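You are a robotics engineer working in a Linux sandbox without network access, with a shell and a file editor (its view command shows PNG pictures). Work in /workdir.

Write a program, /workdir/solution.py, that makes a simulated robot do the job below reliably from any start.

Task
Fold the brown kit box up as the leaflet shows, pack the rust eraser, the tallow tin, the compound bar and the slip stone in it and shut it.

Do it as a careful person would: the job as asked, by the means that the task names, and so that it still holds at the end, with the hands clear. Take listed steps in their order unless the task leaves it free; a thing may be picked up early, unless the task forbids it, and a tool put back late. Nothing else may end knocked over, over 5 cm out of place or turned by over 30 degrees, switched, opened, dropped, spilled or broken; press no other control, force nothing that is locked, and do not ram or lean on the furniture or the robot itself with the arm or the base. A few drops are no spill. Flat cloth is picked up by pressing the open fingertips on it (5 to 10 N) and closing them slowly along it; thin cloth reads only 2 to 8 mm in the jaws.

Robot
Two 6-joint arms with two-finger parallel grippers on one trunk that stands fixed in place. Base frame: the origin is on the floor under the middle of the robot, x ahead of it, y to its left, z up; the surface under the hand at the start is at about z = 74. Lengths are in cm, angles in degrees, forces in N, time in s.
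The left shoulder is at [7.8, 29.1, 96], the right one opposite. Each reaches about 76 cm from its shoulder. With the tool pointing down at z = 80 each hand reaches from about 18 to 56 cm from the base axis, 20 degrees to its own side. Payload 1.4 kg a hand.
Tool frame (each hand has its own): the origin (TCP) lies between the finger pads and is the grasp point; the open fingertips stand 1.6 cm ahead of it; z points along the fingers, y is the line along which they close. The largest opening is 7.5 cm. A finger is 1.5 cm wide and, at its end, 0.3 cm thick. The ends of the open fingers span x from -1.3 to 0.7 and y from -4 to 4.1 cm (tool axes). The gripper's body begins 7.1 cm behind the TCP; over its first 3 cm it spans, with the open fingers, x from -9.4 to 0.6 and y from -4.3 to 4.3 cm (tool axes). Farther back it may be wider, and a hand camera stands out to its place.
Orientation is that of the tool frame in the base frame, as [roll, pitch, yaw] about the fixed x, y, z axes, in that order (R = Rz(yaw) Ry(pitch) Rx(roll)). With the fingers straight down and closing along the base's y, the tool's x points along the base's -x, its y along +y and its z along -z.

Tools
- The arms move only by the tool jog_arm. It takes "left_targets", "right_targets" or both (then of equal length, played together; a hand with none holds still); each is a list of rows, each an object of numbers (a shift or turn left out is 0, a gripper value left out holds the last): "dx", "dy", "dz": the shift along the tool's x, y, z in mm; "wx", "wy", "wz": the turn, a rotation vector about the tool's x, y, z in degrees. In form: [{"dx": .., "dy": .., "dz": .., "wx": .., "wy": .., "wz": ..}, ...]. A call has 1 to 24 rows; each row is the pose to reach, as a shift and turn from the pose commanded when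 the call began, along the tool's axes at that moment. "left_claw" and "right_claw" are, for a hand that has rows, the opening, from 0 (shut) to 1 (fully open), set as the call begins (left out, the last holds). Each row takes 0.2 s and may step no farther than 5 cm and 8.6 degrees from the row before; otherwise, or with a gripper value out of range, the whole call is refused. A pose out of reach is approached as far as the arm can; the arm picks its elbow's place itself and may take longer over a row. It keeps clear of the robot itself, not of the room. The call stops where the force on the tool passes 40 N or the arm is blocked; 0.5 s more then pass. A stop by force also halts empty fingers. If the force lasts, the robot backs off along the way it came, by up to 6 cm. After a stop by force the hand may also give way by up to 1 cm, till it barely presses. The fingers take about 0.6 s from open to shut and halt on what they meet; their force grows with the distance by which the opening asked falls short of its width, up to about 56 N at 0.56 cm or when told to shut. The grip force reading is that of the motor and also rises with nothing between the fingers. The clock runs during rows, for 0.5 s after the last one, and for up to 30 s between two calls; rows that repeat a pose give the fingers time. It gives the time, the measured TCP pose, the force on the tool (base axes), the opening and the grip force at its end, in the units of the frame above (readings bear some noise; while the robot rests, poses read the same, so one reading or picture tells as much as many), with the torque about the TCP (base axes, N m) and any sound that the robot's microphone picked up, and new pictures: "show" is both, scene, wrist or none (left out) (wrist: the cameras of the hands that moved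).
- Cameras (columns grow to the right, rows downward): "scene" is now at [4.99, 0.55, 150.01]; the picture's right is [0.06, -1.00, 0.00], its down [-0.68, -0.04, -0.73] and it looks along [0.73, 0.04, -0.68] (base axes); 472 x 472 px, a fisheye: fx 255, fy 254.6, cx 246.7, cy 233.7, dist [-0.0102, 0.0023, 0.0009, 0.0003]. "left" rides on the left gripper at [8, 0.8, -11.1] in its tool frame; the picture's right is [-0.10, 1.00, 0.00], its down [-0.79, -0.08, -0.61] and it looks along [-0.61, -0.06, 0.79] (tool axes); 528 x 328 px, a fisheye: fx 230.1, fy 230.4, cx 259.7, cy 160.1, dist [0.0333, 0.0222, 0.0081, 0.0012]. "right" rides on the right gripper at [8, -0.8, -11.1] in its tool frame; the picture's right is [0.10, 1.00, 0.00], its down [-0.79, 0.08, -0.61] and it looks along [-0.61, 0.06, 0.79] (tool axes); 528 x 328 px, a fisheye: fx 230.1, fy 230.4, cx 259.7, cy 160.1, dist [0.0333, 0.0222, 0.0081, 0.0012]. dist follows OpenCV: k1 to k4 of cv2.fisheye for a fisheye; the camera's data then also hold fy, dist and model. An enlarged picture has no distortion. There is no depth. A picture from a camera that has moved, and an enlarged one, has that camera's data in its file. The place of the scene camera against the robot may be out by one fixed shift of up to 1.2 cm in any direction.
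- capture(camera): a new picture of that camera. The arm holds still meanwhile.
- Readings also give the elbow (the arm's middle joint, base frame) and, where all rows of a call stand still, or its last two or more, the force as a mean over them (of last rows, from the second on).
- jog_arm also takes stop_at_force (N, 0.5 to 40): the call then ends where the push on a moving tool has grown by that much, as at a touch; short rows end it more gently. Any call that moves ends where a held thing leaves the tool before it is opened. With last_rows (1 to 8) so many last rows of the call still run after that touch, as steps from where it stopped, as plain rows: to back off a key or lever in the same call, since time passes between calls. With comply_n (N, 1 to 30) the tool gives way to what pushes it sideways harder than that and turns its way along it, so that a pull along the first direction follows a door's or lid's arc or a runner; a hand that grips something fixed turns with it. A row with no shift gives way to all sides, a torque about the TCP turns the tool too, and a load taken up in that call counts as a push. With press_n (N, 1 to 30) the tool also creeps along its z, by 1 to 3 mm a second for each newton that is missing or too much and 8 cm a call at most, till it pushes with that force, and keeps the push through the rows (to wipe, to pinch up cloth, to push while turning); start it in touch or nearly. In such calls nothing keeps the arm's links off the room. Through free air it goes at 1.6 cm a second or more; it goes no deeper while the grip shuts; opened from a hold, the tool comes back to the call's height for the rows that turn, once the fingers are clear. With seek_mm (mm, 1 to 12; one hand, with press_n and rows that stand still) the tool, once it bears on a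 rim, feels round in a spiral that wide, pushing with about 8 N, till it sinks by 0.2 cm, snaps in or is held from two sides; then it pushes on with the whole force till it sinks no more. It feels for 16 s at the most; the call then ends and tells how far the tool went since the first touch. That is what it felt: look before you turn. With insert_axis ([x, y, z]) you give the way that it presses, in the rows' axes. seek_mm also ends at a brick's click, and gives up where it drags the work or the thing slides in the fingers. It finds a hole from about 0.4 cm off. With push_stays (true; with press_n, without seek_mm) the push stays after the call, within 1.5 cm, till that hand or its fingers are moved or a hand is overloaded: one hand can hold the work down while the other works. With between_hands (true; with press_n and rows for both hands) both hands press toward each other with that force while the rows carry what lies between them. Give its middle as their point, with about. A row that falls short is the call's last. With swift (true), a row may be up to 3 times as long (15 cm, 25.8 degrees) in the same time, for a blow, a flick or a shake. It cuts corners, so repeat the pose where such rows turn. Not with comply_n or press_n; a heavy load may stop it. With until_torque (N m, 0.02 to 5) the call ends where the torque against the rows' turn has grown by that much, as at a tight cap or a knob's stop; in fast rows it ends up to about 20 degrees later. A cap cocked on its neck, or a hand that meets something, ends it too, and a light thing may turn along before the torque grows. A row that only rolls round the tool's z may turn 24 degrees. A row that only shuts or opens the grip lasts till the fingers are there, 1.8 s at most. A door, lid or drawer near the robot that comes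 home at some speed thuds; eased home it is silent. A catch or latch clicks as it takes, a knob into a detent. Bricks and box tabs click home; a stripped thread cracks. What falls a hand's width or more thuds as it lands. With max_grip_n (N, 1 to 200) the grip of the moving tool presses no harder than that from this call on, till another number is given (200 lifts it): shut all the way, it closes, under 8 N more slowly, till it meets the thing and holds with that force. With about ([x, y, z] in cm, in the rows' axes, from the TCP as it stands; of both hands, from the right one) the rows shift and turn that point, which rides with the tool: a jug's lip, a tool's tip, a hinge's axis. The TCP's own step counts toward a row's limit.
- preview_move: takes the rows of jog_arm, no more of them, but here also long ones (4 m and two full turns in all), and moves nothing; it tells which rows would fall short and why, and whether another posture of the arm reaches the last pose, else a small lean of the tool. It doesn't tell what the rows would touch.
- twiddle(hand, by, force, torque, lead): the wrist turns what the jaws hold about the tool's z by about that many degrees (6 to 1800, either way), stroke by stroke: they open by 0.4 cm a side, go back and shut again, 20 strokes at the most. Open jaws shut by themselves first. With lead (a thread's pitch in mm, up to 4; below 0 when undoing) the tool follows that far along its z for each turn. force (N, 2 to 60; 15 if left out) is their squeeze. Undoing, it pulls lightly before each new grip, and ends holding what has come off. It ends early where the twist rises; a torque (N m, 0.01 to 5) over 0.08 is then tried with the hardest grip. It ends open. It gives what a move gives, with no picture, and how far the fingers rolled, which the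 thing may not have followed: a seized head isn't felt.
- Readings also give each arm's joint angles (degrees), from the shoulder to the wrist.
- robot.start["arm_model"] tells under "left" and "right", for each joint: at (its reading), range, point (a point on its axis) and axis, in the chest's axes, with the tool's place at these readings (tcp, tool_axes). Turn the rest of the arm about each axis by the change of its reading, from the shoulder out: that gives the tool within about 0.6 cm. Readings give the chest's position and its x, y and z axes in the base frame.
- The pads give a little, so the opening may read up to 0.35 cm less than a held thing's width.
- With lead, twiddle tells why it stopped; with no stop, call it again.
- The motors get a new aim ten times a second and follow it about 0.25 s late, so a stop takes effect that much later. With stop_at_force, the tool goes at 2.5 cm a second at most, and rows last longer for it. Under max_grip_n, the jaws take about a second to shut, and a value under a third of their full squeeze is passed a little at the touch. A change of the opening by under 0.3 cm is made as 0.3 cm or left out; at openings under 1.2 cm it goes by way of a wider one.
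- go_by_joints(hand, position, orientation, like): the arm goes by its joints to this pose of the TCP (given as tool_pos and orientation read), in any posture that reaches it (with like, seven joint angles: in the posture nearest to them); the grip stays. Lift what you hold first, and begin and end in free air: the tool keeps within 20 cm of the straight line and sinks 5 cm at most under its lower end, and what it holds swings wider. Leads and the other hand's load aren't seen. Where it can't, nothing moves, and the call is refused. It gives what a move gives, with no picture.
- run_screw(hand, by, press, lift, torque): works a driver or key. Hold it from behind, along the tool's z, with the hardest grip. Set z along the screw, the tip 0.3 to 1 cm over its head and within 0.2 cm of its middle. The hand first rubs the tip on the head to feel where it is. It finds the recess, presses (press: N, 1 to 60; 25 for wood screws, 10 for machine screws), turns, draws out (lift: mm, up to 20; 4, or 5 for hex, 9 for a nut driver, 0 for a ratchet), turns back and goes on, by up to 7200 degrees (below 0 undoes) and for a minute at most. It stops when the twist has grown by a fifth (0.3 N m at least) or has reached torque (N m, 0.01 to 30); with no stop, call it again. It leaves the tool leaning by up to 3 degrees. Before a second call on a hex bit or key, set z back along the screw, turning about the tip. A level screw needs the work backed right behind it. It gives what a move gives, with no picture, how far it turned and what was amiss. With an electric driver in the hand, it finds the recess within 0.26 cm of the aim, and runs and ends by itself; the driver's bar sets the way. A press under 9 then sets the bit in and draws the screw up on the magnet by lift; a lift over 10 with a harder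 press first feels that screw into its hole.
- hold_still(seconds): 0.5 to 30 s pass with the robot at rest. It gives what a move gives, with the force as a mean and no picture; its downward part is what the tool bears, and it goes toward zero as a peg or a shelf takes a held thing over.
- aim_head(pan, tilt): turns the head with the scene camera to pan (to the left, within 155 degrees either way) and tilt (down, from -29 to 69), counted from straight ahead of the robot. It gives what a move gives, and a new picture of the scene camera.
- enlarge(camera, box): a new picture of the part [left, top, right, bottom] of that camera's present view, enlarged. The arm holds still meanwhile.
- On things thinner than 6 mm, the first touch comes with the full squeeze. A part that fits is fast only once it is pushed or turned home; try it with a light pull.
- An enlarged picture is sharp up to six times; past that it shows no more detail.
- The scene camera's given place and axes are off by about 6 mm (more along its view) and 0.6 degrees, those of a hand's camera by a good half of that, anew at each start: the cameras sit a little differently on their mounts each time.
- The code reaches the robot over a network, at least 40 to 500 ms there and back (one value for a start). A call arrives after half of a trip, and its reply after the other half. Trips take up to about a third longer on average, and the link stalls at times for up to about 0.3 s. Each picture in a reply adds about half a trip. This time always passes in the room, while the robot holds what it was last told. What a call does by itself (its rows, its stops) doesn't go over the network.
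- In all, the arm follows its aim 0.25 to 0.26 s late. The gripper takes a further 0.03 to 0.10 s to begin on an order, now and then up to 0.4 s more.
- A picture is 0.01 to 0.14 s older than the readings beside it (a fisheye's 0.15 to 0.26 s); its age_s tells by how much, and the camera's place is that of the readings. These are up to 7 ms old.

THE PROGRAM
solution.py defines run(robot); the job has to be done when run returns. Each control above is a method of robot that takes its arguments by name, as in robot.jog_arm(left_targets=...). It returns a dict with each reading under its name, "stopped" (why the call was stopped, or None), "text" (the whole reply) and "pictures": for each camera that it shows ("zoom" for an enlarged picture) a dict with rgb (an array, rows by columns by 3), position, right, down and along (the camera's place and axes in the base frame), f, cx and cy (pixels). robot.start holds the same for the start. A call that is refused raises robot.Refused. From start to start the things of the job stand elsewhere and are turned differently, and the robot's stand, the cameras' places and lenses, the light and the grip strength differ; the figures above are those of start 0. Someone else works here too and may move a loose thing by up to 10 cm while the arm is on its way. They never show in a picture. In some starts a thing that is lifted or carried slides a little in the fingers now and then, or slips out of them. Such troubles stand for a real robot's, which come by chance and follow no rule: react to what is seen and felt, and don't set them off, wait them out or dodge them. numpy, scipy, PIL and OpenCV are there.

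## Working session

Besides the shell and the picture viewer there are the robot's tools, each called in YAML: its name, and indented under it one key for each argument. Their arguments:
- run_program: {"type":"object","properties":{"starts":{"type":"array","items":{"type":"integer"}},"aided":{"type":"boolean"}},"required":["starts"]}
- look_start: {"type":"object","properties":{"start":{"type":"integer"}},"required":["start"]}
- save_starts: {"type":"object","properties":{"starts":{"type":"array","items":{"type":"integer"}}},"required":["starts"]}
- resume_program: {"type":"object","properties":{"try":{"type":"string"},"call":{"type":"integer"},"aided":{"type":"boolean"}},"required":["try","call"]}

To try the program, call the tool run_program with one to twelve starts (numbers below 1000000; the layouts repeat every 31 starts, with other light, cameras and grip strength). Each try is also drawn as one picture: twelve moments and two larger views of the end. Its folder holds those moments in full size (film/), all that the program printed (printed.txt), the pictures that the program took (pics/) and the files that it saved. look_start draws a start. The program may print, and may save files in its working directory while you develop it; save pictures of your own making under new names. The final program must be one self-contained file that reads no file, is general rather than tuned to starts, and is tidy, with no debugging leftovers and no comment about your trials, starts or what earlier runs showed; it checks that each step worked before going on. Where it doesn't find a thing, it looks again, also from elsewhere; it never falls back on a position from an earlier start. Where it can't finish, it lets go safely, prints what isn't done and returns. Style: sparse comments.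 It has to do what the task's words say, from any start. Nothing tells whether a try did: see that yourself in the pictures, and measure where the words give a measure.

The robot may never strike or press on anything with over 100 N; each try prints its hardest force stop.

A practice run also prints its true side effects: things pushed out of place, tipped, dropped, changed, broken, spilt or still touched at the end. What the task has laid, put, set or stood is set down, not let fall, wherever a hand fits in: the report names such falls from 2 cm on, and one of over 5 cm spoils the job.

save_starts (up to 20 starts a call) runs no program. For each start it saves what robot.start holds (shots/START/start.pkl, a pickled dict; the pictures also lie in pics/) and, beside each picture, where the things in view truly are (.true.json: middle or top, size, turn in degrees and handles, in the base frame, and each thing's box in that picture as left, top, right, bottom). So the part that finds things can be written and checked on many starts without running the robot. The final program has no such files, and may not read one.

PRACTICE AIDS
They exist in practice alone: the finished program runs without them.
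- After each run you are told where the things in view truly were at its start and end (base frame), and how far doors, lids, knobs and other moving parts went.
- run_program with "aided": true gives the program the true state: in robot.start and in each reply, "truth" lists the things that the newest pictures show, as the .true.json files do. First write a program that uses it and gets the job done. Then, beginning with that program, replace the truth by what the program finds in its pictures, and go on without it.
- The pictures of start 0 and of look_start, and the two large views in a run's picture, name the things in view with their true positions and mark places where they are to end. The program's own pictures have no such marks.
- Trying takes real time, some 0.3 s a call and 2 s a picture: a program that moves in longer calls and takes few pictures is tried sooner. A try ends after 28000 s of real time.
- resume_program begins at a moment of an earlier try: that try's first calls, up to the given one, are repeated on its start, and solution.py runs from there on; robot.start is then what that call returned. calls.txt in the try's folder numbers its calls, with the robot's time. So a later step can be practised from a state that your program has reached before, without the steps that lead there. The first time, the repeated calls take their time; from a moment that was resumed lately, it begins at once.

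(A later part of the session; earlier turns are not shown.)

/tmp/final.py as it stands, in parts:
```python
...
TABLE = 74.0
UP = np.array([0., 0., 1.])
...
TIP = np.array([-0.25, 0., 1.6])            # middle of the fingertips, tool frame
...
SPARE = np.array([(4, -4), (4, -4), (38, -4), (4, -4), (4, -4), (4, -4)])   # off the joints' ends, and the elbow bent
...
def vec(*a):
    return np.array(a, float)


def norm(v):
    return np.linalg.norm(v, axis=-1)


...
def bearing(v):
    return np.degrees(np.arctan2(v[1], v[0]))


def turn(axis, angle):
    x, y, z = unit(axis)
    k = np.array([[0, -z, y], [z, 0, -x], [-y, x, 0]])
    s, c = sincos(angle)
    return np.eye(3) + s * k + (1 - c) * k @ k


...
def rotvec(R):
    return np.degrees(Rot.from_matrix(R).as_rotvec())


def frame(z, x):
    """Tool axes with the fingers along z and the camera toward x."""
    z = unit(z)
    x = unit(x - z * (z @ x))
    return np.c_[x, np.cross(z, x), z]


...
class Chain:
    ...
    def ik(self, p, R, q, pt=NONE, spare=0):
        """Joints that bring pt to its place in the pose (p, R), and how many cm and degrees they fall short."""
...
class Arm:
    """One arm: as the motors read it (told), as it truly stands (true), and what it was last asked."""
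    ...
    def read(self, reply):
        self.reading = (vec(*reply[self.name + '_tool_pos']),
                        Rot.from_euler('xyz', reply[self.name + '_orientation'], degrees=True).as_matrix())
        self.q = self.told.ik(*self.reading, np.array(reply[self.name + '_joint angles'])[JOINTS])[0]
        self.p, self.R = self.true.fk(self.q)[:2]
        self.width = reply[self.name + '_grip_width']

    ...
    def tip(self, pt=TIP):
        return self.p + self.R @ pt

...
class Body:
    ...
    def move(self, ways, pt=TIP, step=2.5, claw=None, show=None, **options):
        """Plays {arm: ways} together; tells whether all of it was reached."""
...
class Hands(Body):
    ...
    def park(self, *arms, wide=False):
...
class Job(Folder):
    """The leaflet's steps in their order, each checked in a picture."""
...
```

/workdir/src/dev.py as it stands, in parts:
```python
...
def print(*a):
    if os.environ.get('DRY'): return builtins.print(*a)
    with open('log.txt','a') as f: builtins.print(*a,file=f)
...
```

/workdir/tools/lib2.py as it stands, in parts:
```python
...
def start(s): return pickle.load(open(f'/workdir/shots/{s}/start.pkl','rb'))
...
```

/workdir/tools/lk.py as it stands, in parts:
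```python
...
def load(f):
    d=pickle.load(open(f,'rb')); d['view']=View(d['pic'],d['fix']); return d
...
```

run_program:
  starts: [620,621,623,625,630,633]

```text
start 620: the program ran to its end; ended at 1277 s after 556 calls; force stops 0; side effects: none; picture: runs/083_start620/film.png
truly, at the start (base frame, cm): brown kit box middle [46.4, 2.5, 74.1], turned -3.0 degrees; rust eraser middle [40.8, 32.9, 75.3], turned -51.0 degrees; brown kit box inside top [46.5, 2.7, 74.3], turned -3.0 degrees; tallow tin middle [44.9, -46.7, 75.0], turned -155.0 degrees; compound bar middle [56.7, 34.5, 75.3], turned 19.0 degrees; slip stone middle [48.6, -35.4, 74.9], turned -125.0 degrees; brown kit box left back ear middle [34.7, 14.4, 74.1], turned to 0.0 degrees (shut 90.0, open 0.0); brown kit box left front ear middle [33.4, -8.0, 74.1], turned to 0.0 degrees (shut 90.0, open 0.0); brown kit box left side middle [34.0, 3.2, 74.1], turned to 0.0 degrees (shut 90.0, open 0.0); brown kit box wall top middle [45.6, -12.0, 74.1], turned to 0.0 degrees (shut 90.0, open 0.0); brown kit box inner wall middle [45.5, -15.0, 74.1], turned to 0.0 degrees (shut 90.0, open 0.0); brown kit box front wall middle [45.8, -8.9, 74.1], turned to -0.0 degrees (shut 90.0, open 0.0); brown kit box left lid wing middle [36.4, 25.8, 74.1], turned to 0.0 degrees (shut 90.0, open 0.0); brown kit box back wall middle [47.1, 13.9, 74.1], turned to 0.0 degrees (shut 90.0, open 0.0); brown kit box lid middle [47.7, 24.8, 74.1], turned to -0.0 degrees (shut 90.0, open 0.0); brown kit box right front ear middle [58.2, -9.4, 74.1], turned to -0.0 degrees (shut 90.0, open 0.0)
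truly, at the end (base frame, cm): brown kit box middle [39.4, -6.2, 74.1], turned -1.0 degrees; compound bar middle [35.4, -2.4, 75.3], turned -1.0 degrees; brown kit box wall top middle [39.1, -14.5, 79.7], turned to 80.9 degrees (shut 90.0, open 0.0); brown kit box front wall middle [39.1, -14.9, 76.9], turned to 89.6 degrees (shut 90.0, open 0.0); brown kit box inner wall middle [39.2, -14.2, 77.0], turned to 98.2 degrees (shut 90.0, open 0.0); brown kit box lid flap middle [39.2, -13.7, 76.7], turned to 85.6 degrees (shut 90.0, open 0.0); brown kit box left side middle [29.7, -5.9, 76.9], turned to 89.6 degrees (shut 90.0, open 0.0); brown kit box left lid wing middle [30.4, -5.5, 77.2], turned to 95.8 degrees (shut 90.0, open 0.0); brown kit box lid middle [39.4, -5.5, 79.3], turned to 94.3 degrees (shut 90.0, open 0.0); brown kit box left back ear middle [32.8, 2.3, 76.9], turned to 90.0 degrees (shut 90.0, open 0.0); post cap middle [36.5, 70.0, 74.8], turned -90.0 degrees; brown kit box back wall middle [39.6, 2.6, 76.9], turned to 88.0 degrees (shut 90.0, open 0.0); brown kit box right lid wing middle [48.3, -6.0, 77.2], turned to 96.2 degrees (shut 90.0, open 0.0); post cap middle [41.7, 70.0, 74.8], turned -90.0 degrees; brown kit box right side middle [49.0, -6.4, 76.9], turned to 89.6 degrees (shut 90.0, open 0.0); post cap middle [46.9, 70.0, 74.8], turned -90.0 degrees
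truly, parts that move: brown kit box left back ear turns from 90 (shut) to 0 (open) degrees: 0 at the start, -39.8 to 165.9 on the way, 90 at the end; brown kit box left front ear turns from 90 (shut) to 0 (open) degrees: 0 at the start, -39.9 to 168.2 on the way, 89.6 at the end; brown kit box left side turns from 90 (shut) to 0 (open) degrees: 0 at the start, -1.4 to 149.8 on the way, 89.6 at the end; brown kit box wall top turns from 90 (shut) to 0 (open) degrees: 0 at the start, 0 to 98 on the way, 80.9 at the end; brown kit box inner wall turns from 90 (shut) to 0 (open) degrees: 0 at the start, 0 to 110.5 on the way, 98.2 at the end; brown kit box front wall turns from 90 (shut) to 0 (open) degrees: -0 at the start, -0.1 to 90.6 on the way, 89.6 at the end; brown kit box left lid wing turns from 90 (shut) to 0 (open) degrees: 0 at the start, 0 to 167.6 on the way, 95.8 at the end; brown kit box back wall turns from 90 (shut) to 0 (open) degrees: 0 at the start, -5.4 to 90.4 on the way, 88 at the end
The box is folded, packed and shut.

start 621: the program ran to its end; ended at 1529 s after 605 calls; force stops 0; side effects: none; picture: runs/083_start621/film.png
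truly, at the start (base frame, cm): brown kit box middle [43.0, -5.8, 74.1], turned 5.0 degrees; rust eraser middle [28.8, 29.8, 75.0], turned -16.0 degrees; brown kit box inside top [43.0, -5.7, 74.3], turned 5.0 degrees; tallow tin middle [32.6, -39.8, 75.0], turned 162.0 degrees; compound bar middle [45.7, 39.8, 75.0], turned -84.0 degrees; slip stone middle [56.1, -33.9, 74.9], turned 162.0 degrees; brown kit box left lid wing middle [29.6, 15.7, 74.1], turned to 0.0 degrees (shut 90.0, open 0.0); brown kit box left back ear middle [29.6, 4.2, 74.1], turned to 0.0 degrees (shut 90.0, open 0.0); brown kit box lid middle [40.9, 16.4, 74.1], turned to 0.0 degrees (shut 90.0, open 0.0); brown kit box back wall middle [41.9, 5.5, 74.1], turned to -0.0 degrees (shut 90.0, open 0.0); brown kit box left front ear middle [31.7, -18.2, 74.1], turned to -0.0 degrees (shut 90.0, open 0.0); brown kit box lid flap middle [39.9, 26.8, 74.1], turned to 0.0 degrees (shut 90.0, open 0.0); brown kit box left side middle [30.7, -7.0, 74.1], turned to 0.0 degrees (shut 90.0, open 0.0); brown kit box front wall middle [44.1, -17.2, 74.1], turned to -0.0 degrees (shut 90.0, open 0.0); brown kit box right lid wing middle [52.2, 17.8, 74.1], turned to 0.0 degrees (shut 90.0, open 0.0); brown kit box wall top middle [44.4, -20.3, 74.1], turned to -0.0 degrees (shut 90.0, open 0.0)
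truly, at the end (base frame, cm): brown kit box middle [42.9, -4.6, 74.1], turned 1.0 degrees; compound bar middle [38.4, -1.2, 75.3], turned -179.0 degrees; brown kit box wall top middle [43.0, -12.9, 79.7], turned to 79.7 degrees (shut 90.0, open 0.0); brown kit box front wall middle [43.1, -13.2, 76.9], turned to 89.6 degrees (shut 90.0, open 0.0); brown kit box inner wall middle [43.0, -12.5, 77.1], turned to 99.5 degrees (shut 90.0, open 0.0); brown kit box lid flap middle [43.0, -12.1, 76.7], turned to 85.4 degrees (shut 90.0, open 0.0); brown kit box left side middle [33.2, -4.7, 76.9], turned to 89.7 degrees (shut 90.0, open 0.0); brown kit box left lid wing middle [33.9, -4.3, 77.2], turned to 97.0 degrees (shut 90.0, open 0.0); brown kit box lid middle [42.9, -3.9, 79.3], turned to 94.4 degrees (shut 90.0, open 0.0); brown kit box left back ear middle [36.0, 3.7, 76.9], turned to 89.5 degrees (shut 90.0, open 0.0); brown kit box back wall middle [42.7, 4.2, 76.9], turned to 87.9 degrees (shut 90.0, open 0.0); brown kit box right lid wing middle [51.8, -3.9, 77.2], turned to 98.5 degrees (shut 90.0, open 0.0); post cap middle [47.1, 70.0, 74.8], turned -90.0 degrees; brown kit box right side middle [52.5, -4.4, 76.9], turned to 89.7 degrees (shut 90.0, open 0.0)
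truly, parts that move: brown kit box left lid wing turns from 90 (shut) to 0 (open) degrees: 0 at the start, 0 to 169.2 on the way, 97 at the end; brown kit box left back ear turns from 90 (shut) to 0 (open) degrees: 0 at the start, -50.3 to 164.4 on the way, 89.5 at the end; brown kit box lid turns from 90 (shut) to 0 (open) degrees: 0 at the start, -0.5 to 94.5 on the way, 94.4 at the end; brown kit box back wall turns from 90 (shut) to 0 (open) degrees: -0 at the start, -3.8 to 90.4 on the way, 87.9 at the end; brown kit box left front ear turns from 90 (shut) to 0 (open) degrees: -0 at the start, -50.3 to 167.7 on the way, 89.6 at the end; brown kit box lid flap turns from 90 (shut) to 0 (open) degrees: 0 at the start, 0 to 118.2 on the way, 85.4 at the end; brown kit box left side turns from 90 (shut) to 0 (open) degrees: 0 at the start, 0 to 152.6 on the way, 89.7 at the end; brown kit box front wall turns from 90 (shut) to 0 (open) degrees: -0 at the start, -0 to 90.5 on the way, 89.6 at the end
The box is folded, packed and shut.

start 623: the program ran to its end; ended at 1108 s after 496 calls; force stops 0; side effects: none; picture: runs/083_start623/film.png
truly, at the start (base frame, cm): brown kit box middle [44.8, 2.4, 74.2], turned 168.0 degrees; rust eraser middle [45.0, 41.0, 75.0], turned 38.0 degrees; brown kit box inside top [44.8, 2.2, 74.3], turned 168.0 degrees; tallow tin middle [37.8, -39.7, 75.0], turned 72.0 degrees; compound bar middle [36.4, 33.2, 75.0], turned 56.0 degrees; slip stone middle [49.9, -38.8, 74.9], turned 93.0 degrees; brown kit box right back ear middle [30.4, -6.1, 74.2], turned to -0.0 degrees (shut 90.0, open 0.0); brown kit box right lid wing middle [29.1, -17.5, 74.2], turned to -0.0 degrees (shut 90.0, open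 0.0); brown kit box back wall middle [42.5, -8.8, 74.2], turned to -0.1 degrees (shut 90.0, open 0.0); brown kit box lid middle [40.3, -19.5, 74.2], turned to 0.1 degrees (shut 90.0, open 0.0); brown kit box right front ear middle [35.0, 16.0, 74.2], turned to 0.0 degrees (shut 90.0, open 0.0); brown kit box right side middle [32.7, 4.9, 74.2], turned to -0.0 degrees (shut 90.0, open 0.0); brown kit box lid flap middle [38.2, -29.7, 74.1], turned to -0.0 degrees (shut 90.0, open 0.0); brown kit box front wall middle [47.2, 13.6, 74.2], turned to 0.0 degrees (shut 90.0, open 0.0); brown kit box wall top middle [47.8, 16.6, 74.2], turned to -0.0 degrees (shut 90.0, open 0.0); brown kit box left lid wing middle [51.3, -22.1, 74.2], turned to -0.0 degrees (shut 90.0, open 0.0)
truly, at the end (base frame, cm): brown kit box middle [40.8, 6.0, 74.1], turned 179.0 degrees; rust eraser middle [44.7, 9.4, 75.3], turned -1.0 degrees; brown kit box inside top [40.8, 5.8, 74.3], turned 179.0 degrees; tallow tin middle [44.6, 2.5, 75.3], turned 87.0 degrees; compound bar middle [37.0, 9.4, 75.3], turned -1.0 degrees; brown kit box wall top middle [41.0, 14.3, 79.7], turned to 80.8 degrees (shut 90.0, open 0.0); brown kit box right front ear middle [34.2, 14.4, 76.9], turned to 89.6 degrees (shut 90.0, open 0.0); brown kit box front wall middle [41.0, 14.6, 76.9], turned to 89.6 degrees (shut 90.0, open 0.0); brown kit box inner wall middle [41.0, 13.9, 77.0], turned to 98.4 degrees (shut 90.0, open 0.0); brown kit box lid flap middle [40.9, 13.5, 76.7], turned to 85.4 degrees (shut 90.0, open 0.0); brown kit box right side middle [31.2, 6.1, 76.9], turned to 89.7 degrees (shut 90.0, open 0.0); brown kit box right lid wing middle [31.8, 5.6, 77.2], turned to 95.7 degrees (shut 90.0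, open 0.0); brown kit box lid middle [40.8, 5.3, 79.3], turned to 94.4 degrees (shut 90.0, open 0.0); brown kit box right back ear middle [34.0, -2.3, 76.9], turned to 89.8 degrees (shut 90.0, open 0.0); brown kit box back wall middle [40.7, -2.8, 76.9], turned to 87.9 degrees (shut 90.0, open 0.0); brown kit box left lid wing middle [49.7, 5.4, 77.2], turned to 97.7 degrees (shut 90.0, open 0.0)
truly, parts that move: brown kit box right back ear turns from 90 (shut) to 0 (open) degrees: -0 at the start, -33.1 to 167.6 on the way, 89.8 at the end; brown kit box right lid wing turns from 90 (shut) to 0 (open) degrees: -0 at the start, -0 to 168.8 on the way, 95.7 at the end; brown kit box back wall turns from 90 (shut) to 0 (open) degrees: -0.1 at the start, -6.8 to 90.4 on the way, 87.9 at the end; brown kit box lid turns from 90 (shut) to 0 (open) degrees: 0.1 at the start, -0.5 to 94.4 on the way, 94.4 at the end; brown kit box right front ear turns from 90 (shut) to 0 (open) degrees: 0 at the start, -33.2 to 167.8 on the way, 89.6 at the end; brown kit box right side turns from 90 (shut) to 0 (open) degrees: -0 at the start, -0 to 148.1 on the way, 89.7 at the end; brown kit box lid flap turns from 90 (shut) to 0 (open) degrees: -0 at the start, -0 to 114.1 on the way, 85.4 at the end; brown kit box front wall turns from 90 (shut) to 0 (open) degrees: 0 at the start, 0 to 90.5 on the way, 89.6 at the end
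The box is folded, packed and shut.

start 625: the program ran to its end; ended at 53 s after 21 calls; force stops 0; side effects: none; picture: runs/083_start625/film.png
truly, at the start (base frame, cm): brown kit box middle [52.1, 3.3, 74.1], turned 23.0 degrees; rust eraser middle [73.7, 44.6, 75.0], turned 52.0 degrees; brown kit box inside top [52.0, 3.5, 74.3], turned 23.0 degrees; tallow tin middle [54.4, -45.9, 75.0], turned 108.0 degrees; compound bar middle [44.1, 33.0, 75.3], turned 144.0 degrees; slip stone middle [68.3, -43.2, 74.9], turned 129.0 degrees; brown kit box left back ear middle [36.3, 8.8, 74.1], turned to 0.0 degrees (shut 90.0, open 0.0); brown kit box left lid wing middle [32.8, 19.8, 74.1], turned to 0.0 degrees (shut 90.0, open 0.0); brown kit box lid middle [43.3, 23.9, 74.1], turned to -0.0 degrees (shut 90.0, open 0.0); brown kit box back wall middle [47.6, 13.9, 74.1], turned to 0.0 degrees (shut 90.0, open 0.0); brown kit box left side middle [40.7, -1.5, 74.1], turned to 0.0 degrees (shut 90.0, open 0.0); brown kit box lid flap middle [39.2, 33.5, 74.1], turned to 0.0 degrees (shut 90.0, open 0.0); brown kit box right lid wing middle [53.6, 28.7, 74.1], turned to 0.0 degrees (shut 90.0, open 0.0); brown kit box right back ear middle [59.1, 18.6, 74.1], turned to 0.0 degrees (shut 90.0, open 0.0); brown kit box left front ear middle [45.1, -11.9, 74.1], turned to 0.0 degrees (shut 90.0, open 0.0); brown kit box front wall middle [56.6, -7.2, 74.1], turned to -0.0 degrees (shut 90.0, open 0.0)
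truly, at the end (base frame, cm): brown kit box middle [52.1, 3.3, 74.1], turned 23.0 degrees; rust eraser middle [73.7, 44.6, 75.0], turned 52.0 degrees; brown kit box inside top [52.0, 3.5, 74.3], turned 23.0 degrees; tallow tin middle [54.4, -45.9, 75.0], turned 108.0 degrees; compound bar middle [44.1, 33.0, 75.3], turned 144.0 degrees; slip stone middle [68.3, -43.2, 74.9], turned 129.0 degrees; brown kit box lid flap middle [39.2, 33.5, 74.1], turned to 0.0 degrees (shut 90.0, open 0.0); brown kit box left lid wing middle [32.8, 19.8, 74.1], turned to 0.0 degrees (shut 90.0, open 0.0); brown kit box lid middle [43.3, 23.9, 74.1], turned to -0.0 degrees (shut 90.0, open 0.0); brown kit box right lid wing middle [53.6, 28.7, 74.1], turned to 0.0 degrees (shut 90.0, open 0.0); brown kit box left back ear middle [36.3, 8.8, 74.1], turned to 0.0 degrees (shut 90.0, open 0.0); brown kit box back wall middle [47.6, 13.9, 74.1], turned to 0.0 degrees (shut 90.0, open 0.0); brown kit box left front ear middle [45.1, -11.9, 74.1], turned to 0.0 degrees (shut 90.0, open 0.0); brown kit box right back ear middle [59.1, 18.6, 74.1], turned to 0.0 degrees (shut 90.0, open 0.0)
truly, parts that move: brown kit box left back ear turns from 90 (shut) to 0 (open) degrees: 0 at the start, 0 to 0 on the way, 0 at the end; brown kit box left lid wing turns from 90 (shut) to 0 (open) degrees: 0 at the start, 0 to 0 on the way, 0 at the end; brown kit box lid turns from 90 (shut) to 0 (open) degrees: -0 at the start, -0 to -0 on the way, -0 at the end; brown kit box back wall turns from 90 (shut) to 0 (open) degrees: 0 at the start, 0 to 0 on the way, 0 at the end; brown kit box left side turns from 90 (shut) to 0 (open) degrees: 0 at the start, 0 to 0 on the way, 0 at the end; brown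 kit box lid flap turns from 90 (shut) to 0 (open) degrees: 0 at the start, 0 to 0 on the way, 0 at the end; brown kit box right lid wing turns from 90 (shut) to 0 (open) degrees: 0 at the start, 0 to 0 on the way, 0 at the end; brown kit box right back ear turns from 90 (shut) to 0 (open) degrees: 0 at the start, 0 to 0 on the way, 0 at the end
Stopped: the rust eraser is out of reach. Not done: getting ready, the side walls, the ears, the front wall, the back wall, the wings and the flap, packing, shutting the lid.

start 630: the program ran to its end; ended at 1232 s after 587 calls; force stops 0; side effects: none; picture: runs/083_start630/film.png
truly, at the start (base frame, cm): brown kit box middle [50.1, -3.7, 74.2], turned 10.0 degrees; rust eraser middle [68.5, 35.0, 75.0], turned 155.0 degrees; brown kit box inside top [50.1, -3.5, 74.3], turned 10.0 degrees; tallow tin middle [33.9, -31.1, 75.0], turned 26.0 degrees; compound bar middle [36.1, 32.2, 75.0], turned -115.0 degrees; slip stone middle [49.2, -29.0, 74.9], turned 53.0 degrees; brown kit box left side middle [37.9, -5.8, 74.2], turned to -0.0 degrees (shut 90.0, open 0.0); brown kit box left front ear middle [39.8, -16.9, 74.2], turned to 0.0 degrees (shut 90.0, open 0.0); brown kit box left lid wing middle [35.1, 16.7, 74.2], turned to -0.0 degrees (shut 90.0, open 0.0); brown kit box left back ear middle [36.0, 5.3, 74.2], turned to -0.0 degrees (shut 90.0, open 0.0); brown kit box lid middle [46.4, 18.3, 74.2], turned to 0.1 degrees (shut 90.0, open 0.0); brown kit box front wall middle [52.0, -15.0, 74.2], turned to 0.0 degrees (shut 90.0, open 0.0); brown kit box back wall middle [48.2, 7.6, 74.2], turned to -0.1 degrees (shut 90.0, open 0.0); brown kit box wall top middle [52.6, -18.0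, 74.2], turned to -0.0 degrees (shut 90.0, open 0.0); brown kit box lid flap middle [44.6, 28.6, 74.1], turned to -0.0 degrees (shut 90.0, open 0.0); brown kit box inner wall middle [53.1, -21.0, 74.2], turned to 0.0 degrees (shut 90.0, open 0.0)
truly, at the end (base frame, cm): brown kit box middle [37.8, -4.5, 74.1], turned -8.0 degrees; compound bar middle [34.3, -0.9, 75.3], turned 172.0 degrees; brown kit box wall top middle [36.7, -12.8, 79.7], turned to 79.8 degrees (shut 90.0, open 0.0); brown kit box front wall middle [36.7, -13.1, 76.9], turned to 89.6 degrees (shut 90.0, open 0.0); brown kit box inner wall middle [36.8, -12.4, 77.1], turned to 99.4 degrees (shut 90.0, open 0.0); brown kit box lid flap middle [36.8, -12.0, 76.7], turned to 85.3 degrees (shut 90.0, open 0.0); brown kit box lid middle [37.9, -3.8, 79.3], turned to 94.5 degrees (shut 90.0, open 0.0); brown kit box left side middle [28.3, -3.2, 76.9], turned to 89.7 degrees (shut 90.0, open 0.0); brown kit box left lid wing middle [29.0, -2.9, 77.2], turned to 95.1 degrees (shut 90.0, open 0.0); brown kit box left back ear middle [32.3, 4.7, 76.9], turned to 89.5 degrees (shut 90.0, open 0.0); brown kit box back wall middle [39.0, 4.2, 76.9], turned to 87.9 degrees (shut 90.0, open 0.0); brown kit box right side middle [47.3, -5.8, 76.9], turned to 91.0 degrees (shut 90.0, open 0.0); brown kit box right lid wing middle [46.8, -5.3, 77.2], turned to 94.8 degrees (shut 90.0, open 0.0)
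truly, parts that move: brown kit box left side turns from 90 (shut) to 0 (open) degrees: -0 at the start, -1.2 to 143.3 on the way, 89.7 at the end; brown kit box left front ear turns from 90 (shut) to 0 (open) degrees: 0 at the start, -19.7 to 167 on the way, 89.6 at the end; brown kit box left lid wing turns from 90 (shut) to 0 (open) degrees: -0 at the start, -0 to 166.3 on the way, 95.1 at the end; brown kit box left back ear turns from 90 (shut) to 0 (open) degrees: -0 at the start, -19.7 to 165.4 on the way, 89.5 at the end; brown kit box lid turns from 90 (shut) to 0 (open) degrees: 0.1 at the start, -0.7 to 94.5 on the way, 94.5 at the end; brown kit box front wall turns from 90 (shut) to 0 (open) degrees: 0 at the start, 0 to 90.7 on the way, 89.6 at the end; brown kit box back wall turns from 90 (shut) to 0 (open) degrees: -0.1 at the start, -4.8 to 90.4 on the way, 87.9 at the end; brown kit box wall top turns from 90 (shut) to 0 (open) degrees: -0 at the start, -0 to 96.8 on the way, 79.8 at the end
The box is folded, packed and shut.

start 633: the program ran to its end; ended at 1235 s after 557 calls; force stops 0; side effects: none; picture: runs/083_start633/film.png
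truly, at the start (base frame, cm): brown kit box middle [50.7, -5.5, 74.1], turned 37.0 degrees; rust eraser middle [70.8, 36.3, 75.0], turned -75.0 degrees; brown kit box inside top [50.6, -5.4, 74.3], turned 37.0 degrees; tallow tin middle [41.0, -49.2, 75.0], turned 79.0 degrees; compound bar middle [45.0, 32.5, 75.0], turned -118.0 degrees; slip stone middle [56.4, -40.4, 74.9], turned 26.0 degrees; brown kit box lid middle [37.3, 12.3, 74.1], turned to -0.0 degrees (shut 90.0, open 0.0); brown kit box left lid wing middle [28.0, 5.8, 74.1], turned to 0.0 degrees (shut 90.0, open 0.0); brown kit box lid flap middle [31.0, 20.7, 74.1], turned to 0.0 degrees (shut 90.0, open 0.0); brown kit box left front ear middle [47.6, -22.0, 74.1], turned to -0.0 degrees (shut 90.0, open 0.0); brown kit box left side middle [40.8, -13.0, 74.1], turned to 0.0 degrees (shut 90.0, open 0.0); brown kit box back wall middle [43.9, 3.6, 74.1], turned to -0.0 degrees (shut 90.0, open 0.0); brown kit box right lid wing middle [46.2, 19.4, 74.1], turned to 0.0 degrees (shut 90.0, open 0.0); brown kit box left back ear middle [34.1, -4.0, 74.1], turned to 0.0 degrees (shut 90.0, open 0.0); brown kit box right back ear middle [53.9, 11.0, 74.1], turned to 0.0 degrees (shut 90.0, open 0.0); brown kit box front wall middle [57.6, -14.6, 74.1], turned to -0.0 degrees (shut 90.0, open 0.0)
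truly, at the end (base frame, cm): brown kit box middle [40.7, -5.9, 74.1], turned -5.0 degrees; compound bar middle [37.0, -2.4, 75.3], turned 176.0 degrees; brown kit box wall top middle [40.0, -14.3, 79.7], turned to 80.9 degrees (shut 90.0, open 0.0); brown kit box front wall middle [40.0, -14.6, 76.9], turned to 89.6 degrees (shut 90.0, open 0.0); brown kit box inner wall middle [40.1, -13.9, 77.0], turned to 98.3 degrees (shut 90.0, open 0.0); brown kit box lid flap middle [40.1, -13.4, 76.7], turned to 85.4 degrees (shut 90.0, open 0.0); brown kit box left side middle [31.1, -5.1, 76.9], turned to 89.7 degrees (shut 90.0, open 0.0); brown kit box lid middle [40.8, -5.2, 79.3], turned to 94.4 degrees (shut 90.0, open 0.0); brown kit box left lid wing middle [31.7, -4.8, 77.2], turned to 92.0 degrees (shut 90.0, open 0.0); post cap middle [41.5, 65.0, 74.8], turned -90.0 degrees; brown kit box left back ear middle [34.7, 2.9, 76.9], turned to 89.9 degrees (shut 90.0, open 0.0); post cap middle [46.7, 65.0, 74.8], turned -90.0 degrees; brown kit box back wall middle [41.4, 2.8, 76.9], turned to 87.9 degrees (shut 90.0, open 0.0); brown kit box right lid wing middle [49.6, -6.2, 77.2], turned to 97.6 degrees (shut 90.0, open 0.0); brown kit box right side middle [50.4, -6.7, 76.9], turned to 89.7 degrees (shut 90.0, open 0.0); post cap middle [51.9, 65.0, 74.8], turned -90.0 degrees
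truly, parts that move: brown kit box lid turns from 90 (shut) to 0 (open) degrees: -0 at the start, -0.7 to 94.4 on the way, 94.4 at the end; brown kit box left lid wing turns from 90 (shut) to 0 (open) degrees: 0 at the start, -1.5 to 162.7 on the way, 92 at the end; brown kit box lid flap turns from 90 (shut) to 0 (open) degrees: 0 at the start, 0 to 112.8 on the way, 85.4 at the end; brown kit box left front ear turns from 90 (shut) to 0 (open) degrees: -0 at the start, -20.6 to 166.9 on the way, 89.6 at the end; brown kit box left side turns from 90 (shut) to 0 (open) degrees: 0 at the start, -1.9 to 143.7 on the way, 89.7 at the end; brown kit box back wall turns from 90 (shut) to 0 (open) degrees: -0 at the start, -2.6 to 90.5 on the way, 87.9 at the end; brown kit box right lid wing turns from 90 (shut) to 0 (open) degrees: 0 at the start, 0 to 172 on the way, 97.6 at the end; brown kit box left back ear turns from 90 (shut) to 0 (open) degrees: 0 at the start, -20.6 to 166.7 on the way, 89.9 at the end
The box is folded, packed and shut.
```

```bash
cd /workdir && ls -d runs/*_start5 runs/*_start36 2>/dev/null; ls shots | tr '\n' ' '; cat runs/083_start625/calls.txt | cut -c1-150; cat tools/rep.py; ls runs/083_start625/pics | tr '\n' ' '
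```

```text
runs/005_start5
runs/048_start5
runs/058_start5
runs/065_start5
runs/068_start5
runs/069_start5
0 1 10 11 12 13 14 15 16 17 18 19 2 20 21 22 23 24 25 26 27 28 29 3 30 31 32 33 4 5 6 62 7 8 9 1 3.7 s jog_arm
2 5.0 s aim_head
3 5.4 s enlarge
4 6.0 s enlarge
5 6.4 s enlarge
6 6.7 s enlarge
7 11.5 s jog_arm
8 14.5 s jog_arm
9 16.6 s jog_arm
10 19.2 s jog_arm
11 21.9 s jog_arm
12 25.9 s jog_arm
13 28.2 s jog_arm
14 30.6 s jog_arm
15 39.3 s jog_arm
16 39.5 s enlarge
17 43.5 s jog_arm
18 43.6 s capture
19 48.8 s jog_arm
20 50.1 s jog_arm
21 53.0 s jog_arm
# helpers to replay pictures of a run
import json,pickle,glob,sys,os,builtins
import numpy as np
from PIL import Image
os.environ['DRY']='1'
exec(''.join(open(f).read() for f in sorted(glob.glob('/workdir/src/[a-y]_*.py')))+open('/workdir/src/dev.py').read())
def pic(run,name):
    f=glob.glob('/workdir/runs/%s/pics/%s*.png'%(run,name))[0]
    d=json.load(open(f[:-3]+'json')); d['rgb']=np.array(Image.open(f).convert('RGB')); return d
def state(run,mark):
    return pickle.load(open(glob.glob('/workdir/runs/%s/mark_%s_*.pkl'%(run,mark))[0],'rb'))
000_left.json 000_left.png 000_right.json 000_right.png 000_scene.json 000_scene.png 002_scene.json 002_scene.png 003_zoom.json 003_zoom.png 004_zoom.json 004_zoom.png 005_zoom.json 005_zoom.png 006_zoom.json 006_zoom.png 009_left.json 009_left.png 009_right.json 009_right.png 010_left.json 010_left.png 010_right.json 010_right.png 012_left.json 012_left.png 012_right.json 012_right.png 013_left.json 013_left.png 013_right.json 013_right.png 015_left.json 015_left.png 015_right.json 015_right.png 016_left.json 016_left.png 016_right.json 016_right.png 018_left.json 018_left.png 018_right.json 018_right.png 021_zoom.json 021_zoom.png 023_left.json 023_left.png 
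```

View /workdir/runs/083_start625/film.png

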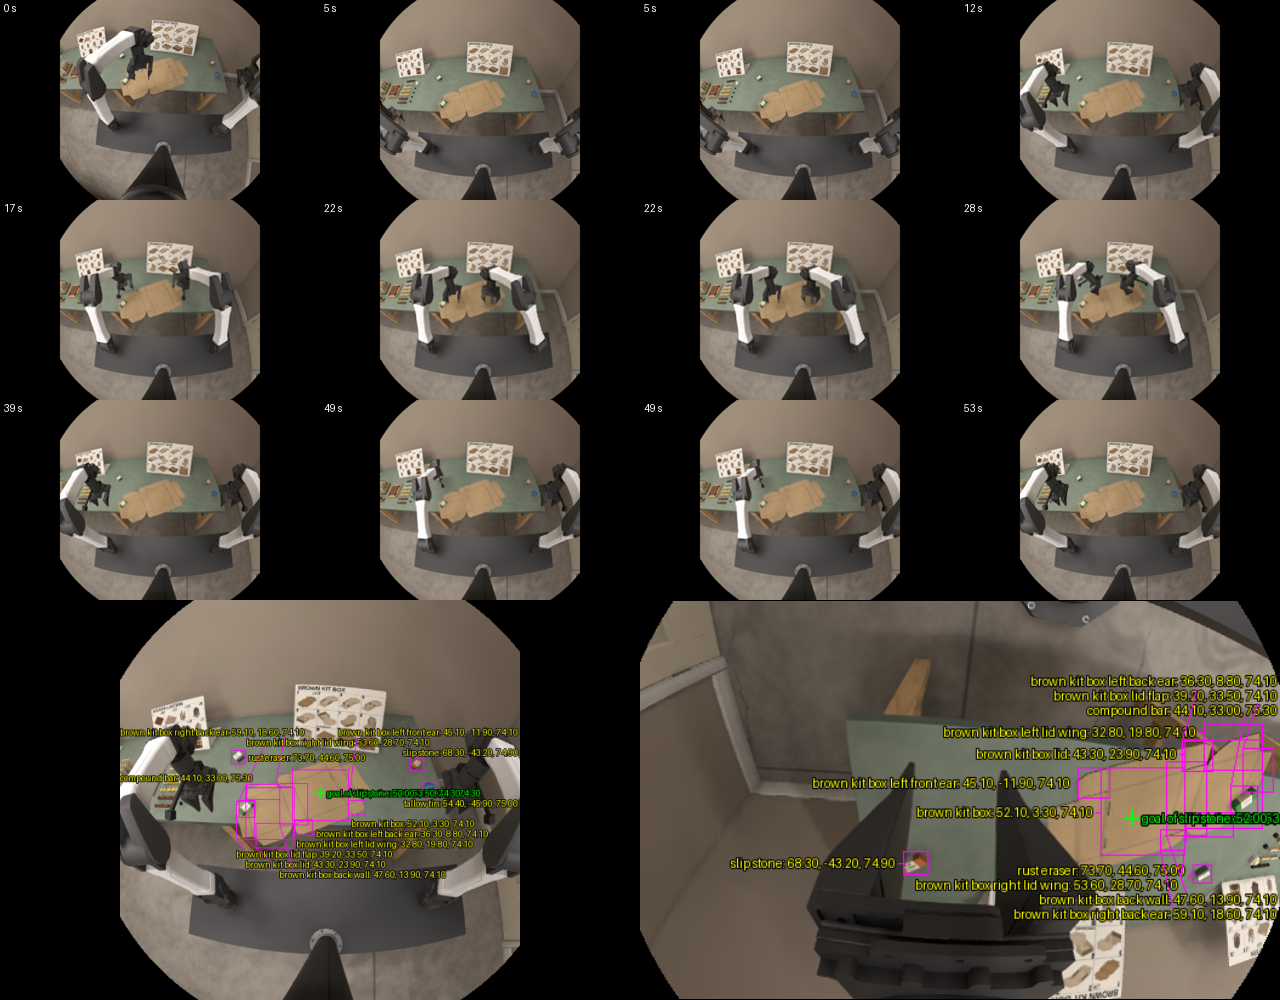

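```bash
cd /workdir && grep -n -i "eraser" runs/069_start5/printed.txt | head -12 | cut -c1-220; cat > /tmp/reach.py <<'EOF'
exec(open('/workdir/tools/rep.py').read())
st=pickle.load(open('/workdir/shots/5/start.pkl','rb'))
arm=Arm('left',st['arm_model']['left'],vec(*st['chest position']))
print(arm.true.limits.T, arm.true.points)
place=vec(73.7,44.6,74)
radial=bearing(place-arm.true.points[0]); print('radial',radial, norm((place-arm.true.points[0])[:2]))
for tilt in (30,42,50,58,65,72):
  for dy in (0,15,27,39):
    out=[]
    for roll in (-20,-12,0,12,20):
        R = turn(UP, radial+dy) @ turn((1, 0, 0), roll) @ turn((0, 1, 0), -tilt) @ frame(-UP, vec(-1, 0, 0))
        q,a,b=arm.true.ik(place+0.5*UP-R@TIP,R,vec(0,50,60,50,90,0),TIP,1.1*SPARE)
        q2,a2,b2=arm.true.ik(place+6*UP-R@TIP,R,vec(0,50,60,50,90,0),TIP,1.1*SPARE)
        out.append('%4.1f/%4.1f e%3.0f'%(max(a,a2),max(b,b2),q[2]))
    print(tilt,dy,' | '.join(out), np.round(q))
import json,glob
rows=[]
for s in range(31):
    t=json.load(open(glob.glob('/workdir/shots/%d/pics/*scene.true.json'%s)[0]))
    t=t if isinstance(t,list) else t.get('things',t)
    for o in t:
        if o['name'] in('rust eraser','tallow tin','compound bar','slip stone'):
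            p=np.array(o['middle']); sh=vec(7.8,29.1*np.sign(p[1]),96)
            rows.append((round(float(norm((p-sh)[:2])),1),s,o['name'],p.round(1).tolist()))
for r in sorted(rows)[::-1][:14]: print(r)
EOF
python3 /tmp/reach.py
```

```text
[[-148.  -88.    2.  -88.    2. -118.]
 [ 173.  118.  175.   88.  178.  118.]] [[  6.   30.   91.9]
 [  7.7  29.   96. ]
 [ 13.   26.  121.7]
 [ 34.8  13.5 124.4]
 [ 38.3  11.5 117.1]
 [ 34.9  13.4 113.5]]
radial 12.16987251740494 69.25640764579116
30 0  0.1/21.7 e 44 |  0.1/21.4 e 44 |  0.1/21.3 e 44 |  0.1/21.4 e 44 |  0.1/21.7 e 44 [ -8.  79.  44.   5. 105. -12.]
30 15  0.1/17.2 e 44 |  0.1/19.1 e 44 |  0.1/22.0 e 44 |  0.1/25.1 e 44 |  0.1/27.4 e 44 [ -7.  79.  44.   4. 110.  -1.]
30 27  0.1/14.9 e 44 |  0.1/18.3 e 44 |  0.1/23.5 e 44 |  0.1/28.8 e 44 |  0.1/32.4 e 44 [ -7.  80.  44.   3. 114.   9.]
30 39  0.1/13.7 e 44 |  0.1/18.5 e 44 |  0.1/25.8 e 44 |  0.1/33.0 e 44 |  0.1/37.7 e 44 [ -6.  80.  44.   4. 117.  19.]
42 0  0.0/ 9.9 e 44 |  0.0/ 9.5 e 44 |  0.0/ 9.5 e 44 |  0.0/ 9.5 e 44 |  0.0/ 9.9 e 44 [ -7.  79.  44.   4. 105. -13.]
42 15  0.0/ 5.8 e 44 |  0.0/ 7.6 e 44 |  0.0/10.6 e 44 |  0.1/13.8 e 44 |  0.1/16.1 e 44 [ -6.  80.  44.   2. 113.  -3.]
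42 27  0.0/ 4.5 e 44 |  0.0/ 7.9 e 44 |  0.0/13.2 e 44 |  0.1/18.5 e 44 |  0.1/22.1 e 44 [ -5.  81.  44.   1. 118.   5.]
42 39  0.0/ 5.0 e 44 |  0.0/ 9.8 e 44 |  0.1/17.0 e 44 |  0.1/24.1 e 44 |  0.1/28.6 e 44 [ -5.  81.  44.  -0. 122.  14.]
50 0  0.0/ 2.0 e 44 |  0.0/ 1.6 e 44 |  0.0/ 1.5 e 44 |  0.0/ 1.6 e 44 |  0.0/ 2.0 e 44 [ -7.  79.  44.   4. 106. -13.]
50 15  0.0/ 0.0 e 49 |  0.0/ 0.1 e 44 |  0.0/ 3.1 e 44 |  0.0/ 6.4 e 44 |  0.0/ 8.7 e 44 [ -5.  81.  44.   0. 116.  -4.]
50 27  0.0/ 0.0 e 50 |  0.0/ 1.3 e 44 |  0.0/ 6.6 e 44 |  0.0/11.9 e 44 |  0.1/15.4 e 44 [ -4.  81.  44.  -2. 122.   3.]
50 39  0.0/ 0.0 e 45 |  0.0/ 4.6 e 44 |  0.0/11.6 e 44 |  0.1/18.4 e 44 |  0.1/22.8 e 44 [ -4.  82.  44.  -3. 126.  10.]
58 0  0.0/ 0.0 e 56 |  0.0/ 0.0 e 57 |  0.0/ 0.0 e 57 |  0.0/ 0.0 e 57 |  0.0/ 0.0 e 56 [ -8.  76.  56. -11. 104. -15.]
58 15  0.0/ 0.0 e 62 |  0.0/ 0.0 e 59 |  0.0/ 0.0 e 53 |  0.0/ 0.0 e 46 |  0.0/ 1.4 e 44 [ -5.  81.  44.  -2. 119.  -5.]
58 27  0.0/ 0.0 e 61 |  0.0/ 0.0 e 55 |  0.0/ 0.3 e 44 |  0.0/ 5.5 e 44 |  0.0/ 8.9 e 44 [ -4.  83.  44.  -5. 125.   1.]
58 39  0.0/ 0.0 e 54 |  0.0/ 0.0 e 44 |  0.0/ 6.7 e 44 |  0.1/13.1 e 44 |  0.1/17.2 e 44 [ -3.  84.  44.  -8. 129.   7.]
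65 0  0.0/ 0.0 e 65 |  0.0/ 0.0 e 66 |  0.0/ 0.0 e 66 |  0.0/ 0.0 e 66 |  0.0/ 0.0 e 65 [ -8.  74.  65. -26. 102. -17.]
65 15  0.0/ 0.0 e 68 |  0.0/ 0.0 e 67 |  0.0/ 0.0 e 63 |  0.0/ 0.0 e 58 |  0.0/ 0.0 e 54 [ -4.  79.  54. -16. 119.  -8.]
65 27  0.0/ 0.0 e 66 |  0.0/ 0.0 e 62 |  0.0/ 0.0 e 54 |  0.0/ 0.3 e 44 |  0.0/ 3.5 e 44 [ -3.  84.  44. -10. 129.  -1.]
65 39  0.0/ 0.0 e 59 |  0.0/ 0.0 e 51 |  0.0/ 2.9 e 44 |  0.0/ 8.8 e 44 |  0.1/12.6 e 44 [ -2.  85.  44. -13. 133.   3.]
72 0  0.0/ 0.0 e 71 |  0.0/ 0.0 e 71 |  0.0/ 0.0 e 72 |  0.0/ 0.0 e 71 |  0.0/ 0.0 e 71 [ -9.  75.  71. -39.  99. -18.]
72 15  0.0/ 0.0 e 72 |  0.0/ 0.0 e 71 |  0.0/ 0.0 e 68 |  0.0/ 0.0 e 65 |  0.0/ 0.0 e 62 [ -5.  79.  62. -32. 118. -12.]
72 27  0.0/ 0.0 e 69 |  0.0/ 0.0 e 66 |  0.0/ 0.0 e 60 |  0.0/ 0.0 e 53 |  0.0/ 0.0 e 47 [ -2.  85.  47. -19. 131.  -5.]
72 39  0.0/ 0.0 e 61 |  0.0/ 0.0 e 55 |  0.0/ 0.0 e 44 |  0.0/ 5.2 e 44 |  0.0/ 8.7 e 44 [ -1.  87.  44. -19. 136.  -1.]Traceback (most recent call last):
  File "/tmp/reach.py", line 23, in <module>
    p=np.array(o['middle']); sh=vec(7.8,29.1*np.sign(p[1]),96)
               ~^^^^^^^^^^
KeyError: 'middle'
```

```bash
cd /workdir && cp solution.py /tmp/final_083.py && cat src/dev.py | head -80; cat tools/mk.py; python3 - <<'EOF'
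import json,glob,numpy as np
rows=[]
for s in range(31):
    t=json.load(open(glob.glob('/workdir/shots/%d/pics/*scene.true.json'%s)[0]))
    if s==0: print(str(t)[:500])
EOF
```

```text
# ---- development only ----
import pickle,builtins,os,base64,zlib
np.set_printoptions(precision=1,suppress=True,linewidth=200)
RES=None
def print(*a):
    if os.environ.get('DRY'): return builtins.print(*a)
    with open('log.txt','a') as f: builtins.print(*a,file=f)
TN={'front wall':'front','wall top':'top','inner wall':'inner','back wall':'back','lid':'lid','lid flap':'flap'}
nm=lambda k:k if isinstance(k,str) else k[0]+''.join('+' if x>0 else '-' for x in k[1:])
class Dev(Job):
    def __init__(s,robot):
        s.n=0; s.truth={}; s.seen=[]; s.shown={}
        if RES:
            s.__dict__.update(pickle.loads(zlib.decompress(base64.b64decode(RES)))); s.robot=robot
            for a in s.arms: a.lead=getattr(a,'lead',9.2)
            if not hasattr(s,'top'): s.top=cv2.dilate(s.free,np.ones((9,9)))
            for t,n in zip(s.things,make_things()): t.looks=n.looks
        else: super().__init__(robot)
        s.note(robot.start)
    def note(s,r):
        if r.get('truth'):
            s.seen=[t['name'].replace('brown kit box ','') for t in r['truth']]
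            s.truth.update(zip(s.seen,r['truth']))
    def call(s,name,**k):
        s.n+=1; r=super().call(name,**k); s.note(r)
        extra=[l[:150] for l in r['text'].split('\n') if l and not l.startswith(('t:','left_','right_','chest','head','stops so far','stopped in','heard')) and 'joints allow' not in l]
        if r.get('heard'): print('  SOUND',s.n,r.get('heard'))
        if name=='jog_arm' and (extra or r['stopped']): print('  [%d]'%s.n,(r['stopped'] or '')[:90],*extra)
        return r
    def mark(s,tag):
        print('MARK',tag,s.n)
        d={k:v for k,v in s.__dict__.items() if k not in ('robot','view','scene','reply','cells','before')}
        d['reply']={k:v for k,v in s.reply.items() if k!='pictures'}
        sc=View.__new__(View); sc.origin,sc.axes,sc.light=s.scene.origin,s.scene.axes,np.zeros(s.scene.light.shape,'uint8'); sc.camera={k:v for k,v in s.scene.camera.items() if k!='rgb'}
        d['scene']=sc; d['cells']=s.cells
        class P(pickle.Pickler):
            def reducer_override(p,o):
                if isinstance(o,type) and o.__name__ in ('Arm','Chain','Box','Thing','View'): return eval,("CLASSES['%s']"%o.__name__,)
                return NotImplemented
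        with open('mark_%s_%d.pkl'%(tag,s.n),'wb') as f: P(f).dump(d)
    def st(s,a,tag,pt=TIP):
        B=s.box; print('[%d] %s %s at'%(s.n,tag,a.name[0]),B.local(a.tip(pt)),'off',B.R.T@(a.tip(pt)-a.aim[0]-a.aim[1]@pt),'F',B.R.T@a.force(pt),'w',a.width)
    def true_angles(s):
        out={}; m=s.box.lid
        for n in s.seen:
            t=s.truth[n]
            if 'now' not in t: continue
            w=n.split(); sg=(-1 if w[0]=='left' else 1)*m
            out[TN[n] if n in TN else ('side',sg) if w[1]=='side' else ('wing',sg) if w[1]=='lid' else ('ear',sg,-1 if w[1]=='front' else 1)]=t['now']
        if 'lid' in s.seen and 'back' not in out and not s.truth['brown kit box']['tilt']: out['back']=s.wall()
        return out
    def ang(s,tag,cam=None):
        if cam=='zoom': s.zoom(s.box_points())
        elif cam: s.call('capture',camera=cam)
        b=s.truth.get('brown kit box')
        if not b: return
        now={k:v for k,v in s.true_angles().items() if abs(v-s.shown.get(k,0))>(0.6 if k in ("top","inner") else 1.9)}; s.shown.update(now)
        print('[%d] %s:'%(s.n,tag),', '.join('%s %d'%(nm(n),round(v)) for n,v in now.items()),'|',*b['centre'][:2],int(b['yaw']),'tilt %d'%b['tilt'] if b['tilt'] else '')
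    def wall(s):
        l=s.truth['lid']; b=s.truth['brown kit box']; _,v,z=Box(lying(*b['centre'][:2],wrap(b['yaw'],180),s.box.lid)).local(vec(*l['centre'])); a=np.radians(l['now'])
        return np.degrees(np.arctan2(z-0.15,v-END)-np.arctan2(8.15*np.sin(a),WALL+8.15*np.cos(a)))
    def where(s):
        b=s.truth.get('brown kit box')
        if not b: return
        B=Box(lying(*b['centre'][:2],wrap(b['yaw'],180),s.box.lid))
        print('    ',*['%s %s %d%s'%(t.name.split()[1],B.local(vec(*s.truth[t.name]['centre'])),wrap(s.truth[t.name]['yaw']-B.yaw,180),' tilt %d'%s.truth[t.name]['tilt'] if s.truth[t.name].get('tilt') else '') for t in s.things if t.name in s.truth])
    def wl(s):
        if 'lid' in s.seen: print('    wall %.0f lid %.0f'%(s.wall(),s.truth['lid']['now']))
    def look(s,*a,**k):
        try: super().look(*a,**k)
        finally:
            B=s.box; s.ang('look (%.1f %.1f %.0f) q=%.2f %s'%(*B.middle[:2],B.yaw,s.count,' '.join('%s=%d'%(nm(n),s.angles.get(n,0)) for n in a)))
            if s.truth: pickle.dump(dict(pic=s.view.camera,fix=s.fix,pose=B.pose,angles=dict(s.angles),before=s.before,true=s.true_angles(),shown=dict(s.shown),box=s.truth['brown kit box']),open('look_%03d.pkl'%s.n,'wb'))
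builtins.CLASSES={c.__name__:c for c in (Arm,Chain,Box,Thing,View)}

Job=Dev
FIRST=0
#!/usr/bin/env python3
# mk.py files... [@run_start:mark]
import sys,glob,base64,zlib
src=''.join(open(f).read() for f in sorted(glob.glob('/workdir/src/[a-y]_*.py')))+open('/workdir/src/dev.py').read()
for a in sys.argv[1:]:
    if a[0]=='@':
        r,m=a[1:].split(':'); f=glob.glob('/workdir/runs/%s/mark_%s_*.pkl'%(r,m))[0]
        src+='\nFIRST=%d\n'%dict(ready=1,far=1,sides=2,ears=3,prefront=3,front=4,creased=4,back=5,flap=5,raised=6,packed=7).get(m,0)
        src+='\nRES=%r\n'%base64.b64encode(zlib.compress(open(f,'rb').read())).decode(); print(f)
    else: src+=open(a).read()
open('/workdir/solution.py','w').write(src)
{'time_s': 0.0, 'things': [{'name': 'brown kit box', 'centre': [46.4, 2.5, 74.1], 'size': [19.3, 17.3, 0.3], 'yaw': -3.0, 'tilt': 0, 'foot_top_z': [74.0, 74.3], 'box': [221, 288, 280, 343]}, {'name': 'rust eraser', 'centre': [40.8, 32.9, 75.3], 'size': [6.4, 4.0, 2.0], 'yaw': -51.0, 'tilt': 0, 'foot_top_z': [74.3, 76.3], 'box': [149, 311, 173, 332]}, {'name': 'brown kit box inside', 'top': [46.5, 2.7, 74.3], 'size': [16.6, 13.6], 'yaw': -3.0}, {'name': 'tallow tin', 'centre': [44.9, -46.7, 75.0]
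```

```bash
cd /workdir && python3 - <<'EOF'
import json,glob,numpy as np
rows=[]
for s in range(31):
    t=json.load(open(glob.glob('/workdir/shots/%d/pics/*scene.true.json'%s)[0]))['things']
    for o in t:
        if o['name'] in('rust eraser','tallow tin','compound bar','slip stone'):
            p=np.array(o['centre']); sh=np.array([6,30*np.sign(p[1])])
            d=p[:2]-sh
            rows.append((round(float(np.linalg.norm(d)),1),s,o['name'],p.round(1).tolist(),round((o['yaw']-np.degrees(np.arctan2(d[1],d[0]))+90)%180-90)))
for r in sorted(rows)[::-1][:14]: print(r)
EOF
cat > /tmp/t_reach.py <<'EOF'

def run(robot):
    global SPARE
    job=Job(robot); arm=job.left
    job.park()
    SPARE=np.array([(4, -4), (4, -4), (4, -4), (4, -4), (4, -4), (4, -4)])
    for d in (62,66,68,69,70,71,72,73,74,75):
        R = turn(UP, 5) @ turn((0, 1, 0), -48) @ frame(-UP, vec(-1, 0, 0))
        p=vec(6+d*np.cos(0.087),30+d*np.sin(0.087),TABLE+7)
        ok=job.move({arm:[(p,R)]*2})
        q,a,b=arm.true.ik(p-R@TIP,R,arm.q,TIP,SPARE)
        builtins.print(d,ok,'miss',arm.tip()-p,'rot',rotvec(R.T@arm.R),'elbow',arm.q[2].round(),'want',q[2].round(),round(a,1),round(b,1),[l[:200] for l in job.reply['text'].split('\n') if 'reach' in l or 'allow' in l])
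    job.park()
EOF
python3 tools/mk.py /tmp/t_reach.py
```

```text
(69.3, 5, 'rust eraser', [73.7, 44.6, 75.0], 40)
(65.1, 13, 'rust eraser', [70.8, 36.3, 75.0], -81)
(63.7, 5, 'slip stone', [68.3, -43.2, 74.9], -39)
(62.7, 10, 'rust eraser', [68.5, 35.0, 75.0], -30)
(61.6, 14, 'slip stone', [65.3, -46.5, 74.9], -25)
(57.6, 29, 'compound bar', [62.9, 21.1, 75.0], -8)
(56.1, 11, 'slip stone', [60.9, -41.3, 74.9], -3)
(55.7, 22, 'compound bar', [57.7, 50.6, 75.0], -78)
(55.6, 6, 'rust eraser', [60.4, 18.7, 75.0], -11)
(55.5, 28, 'slip stone', [59.7, -44.0, 74.9], -64)
(54.5, 16, 'slip stone', [53.5, -56.7, 74.9], 35)
(54.3, 8, 'rust eraser', [60.2, 26.9, 75.0], 10)
(53.4, 9, 'slip stone', [59.2, -34.8, 74.9], 16)
(53.0, 11, 'tallow tin', [58.6, -23.8, 75.0], -9)
```

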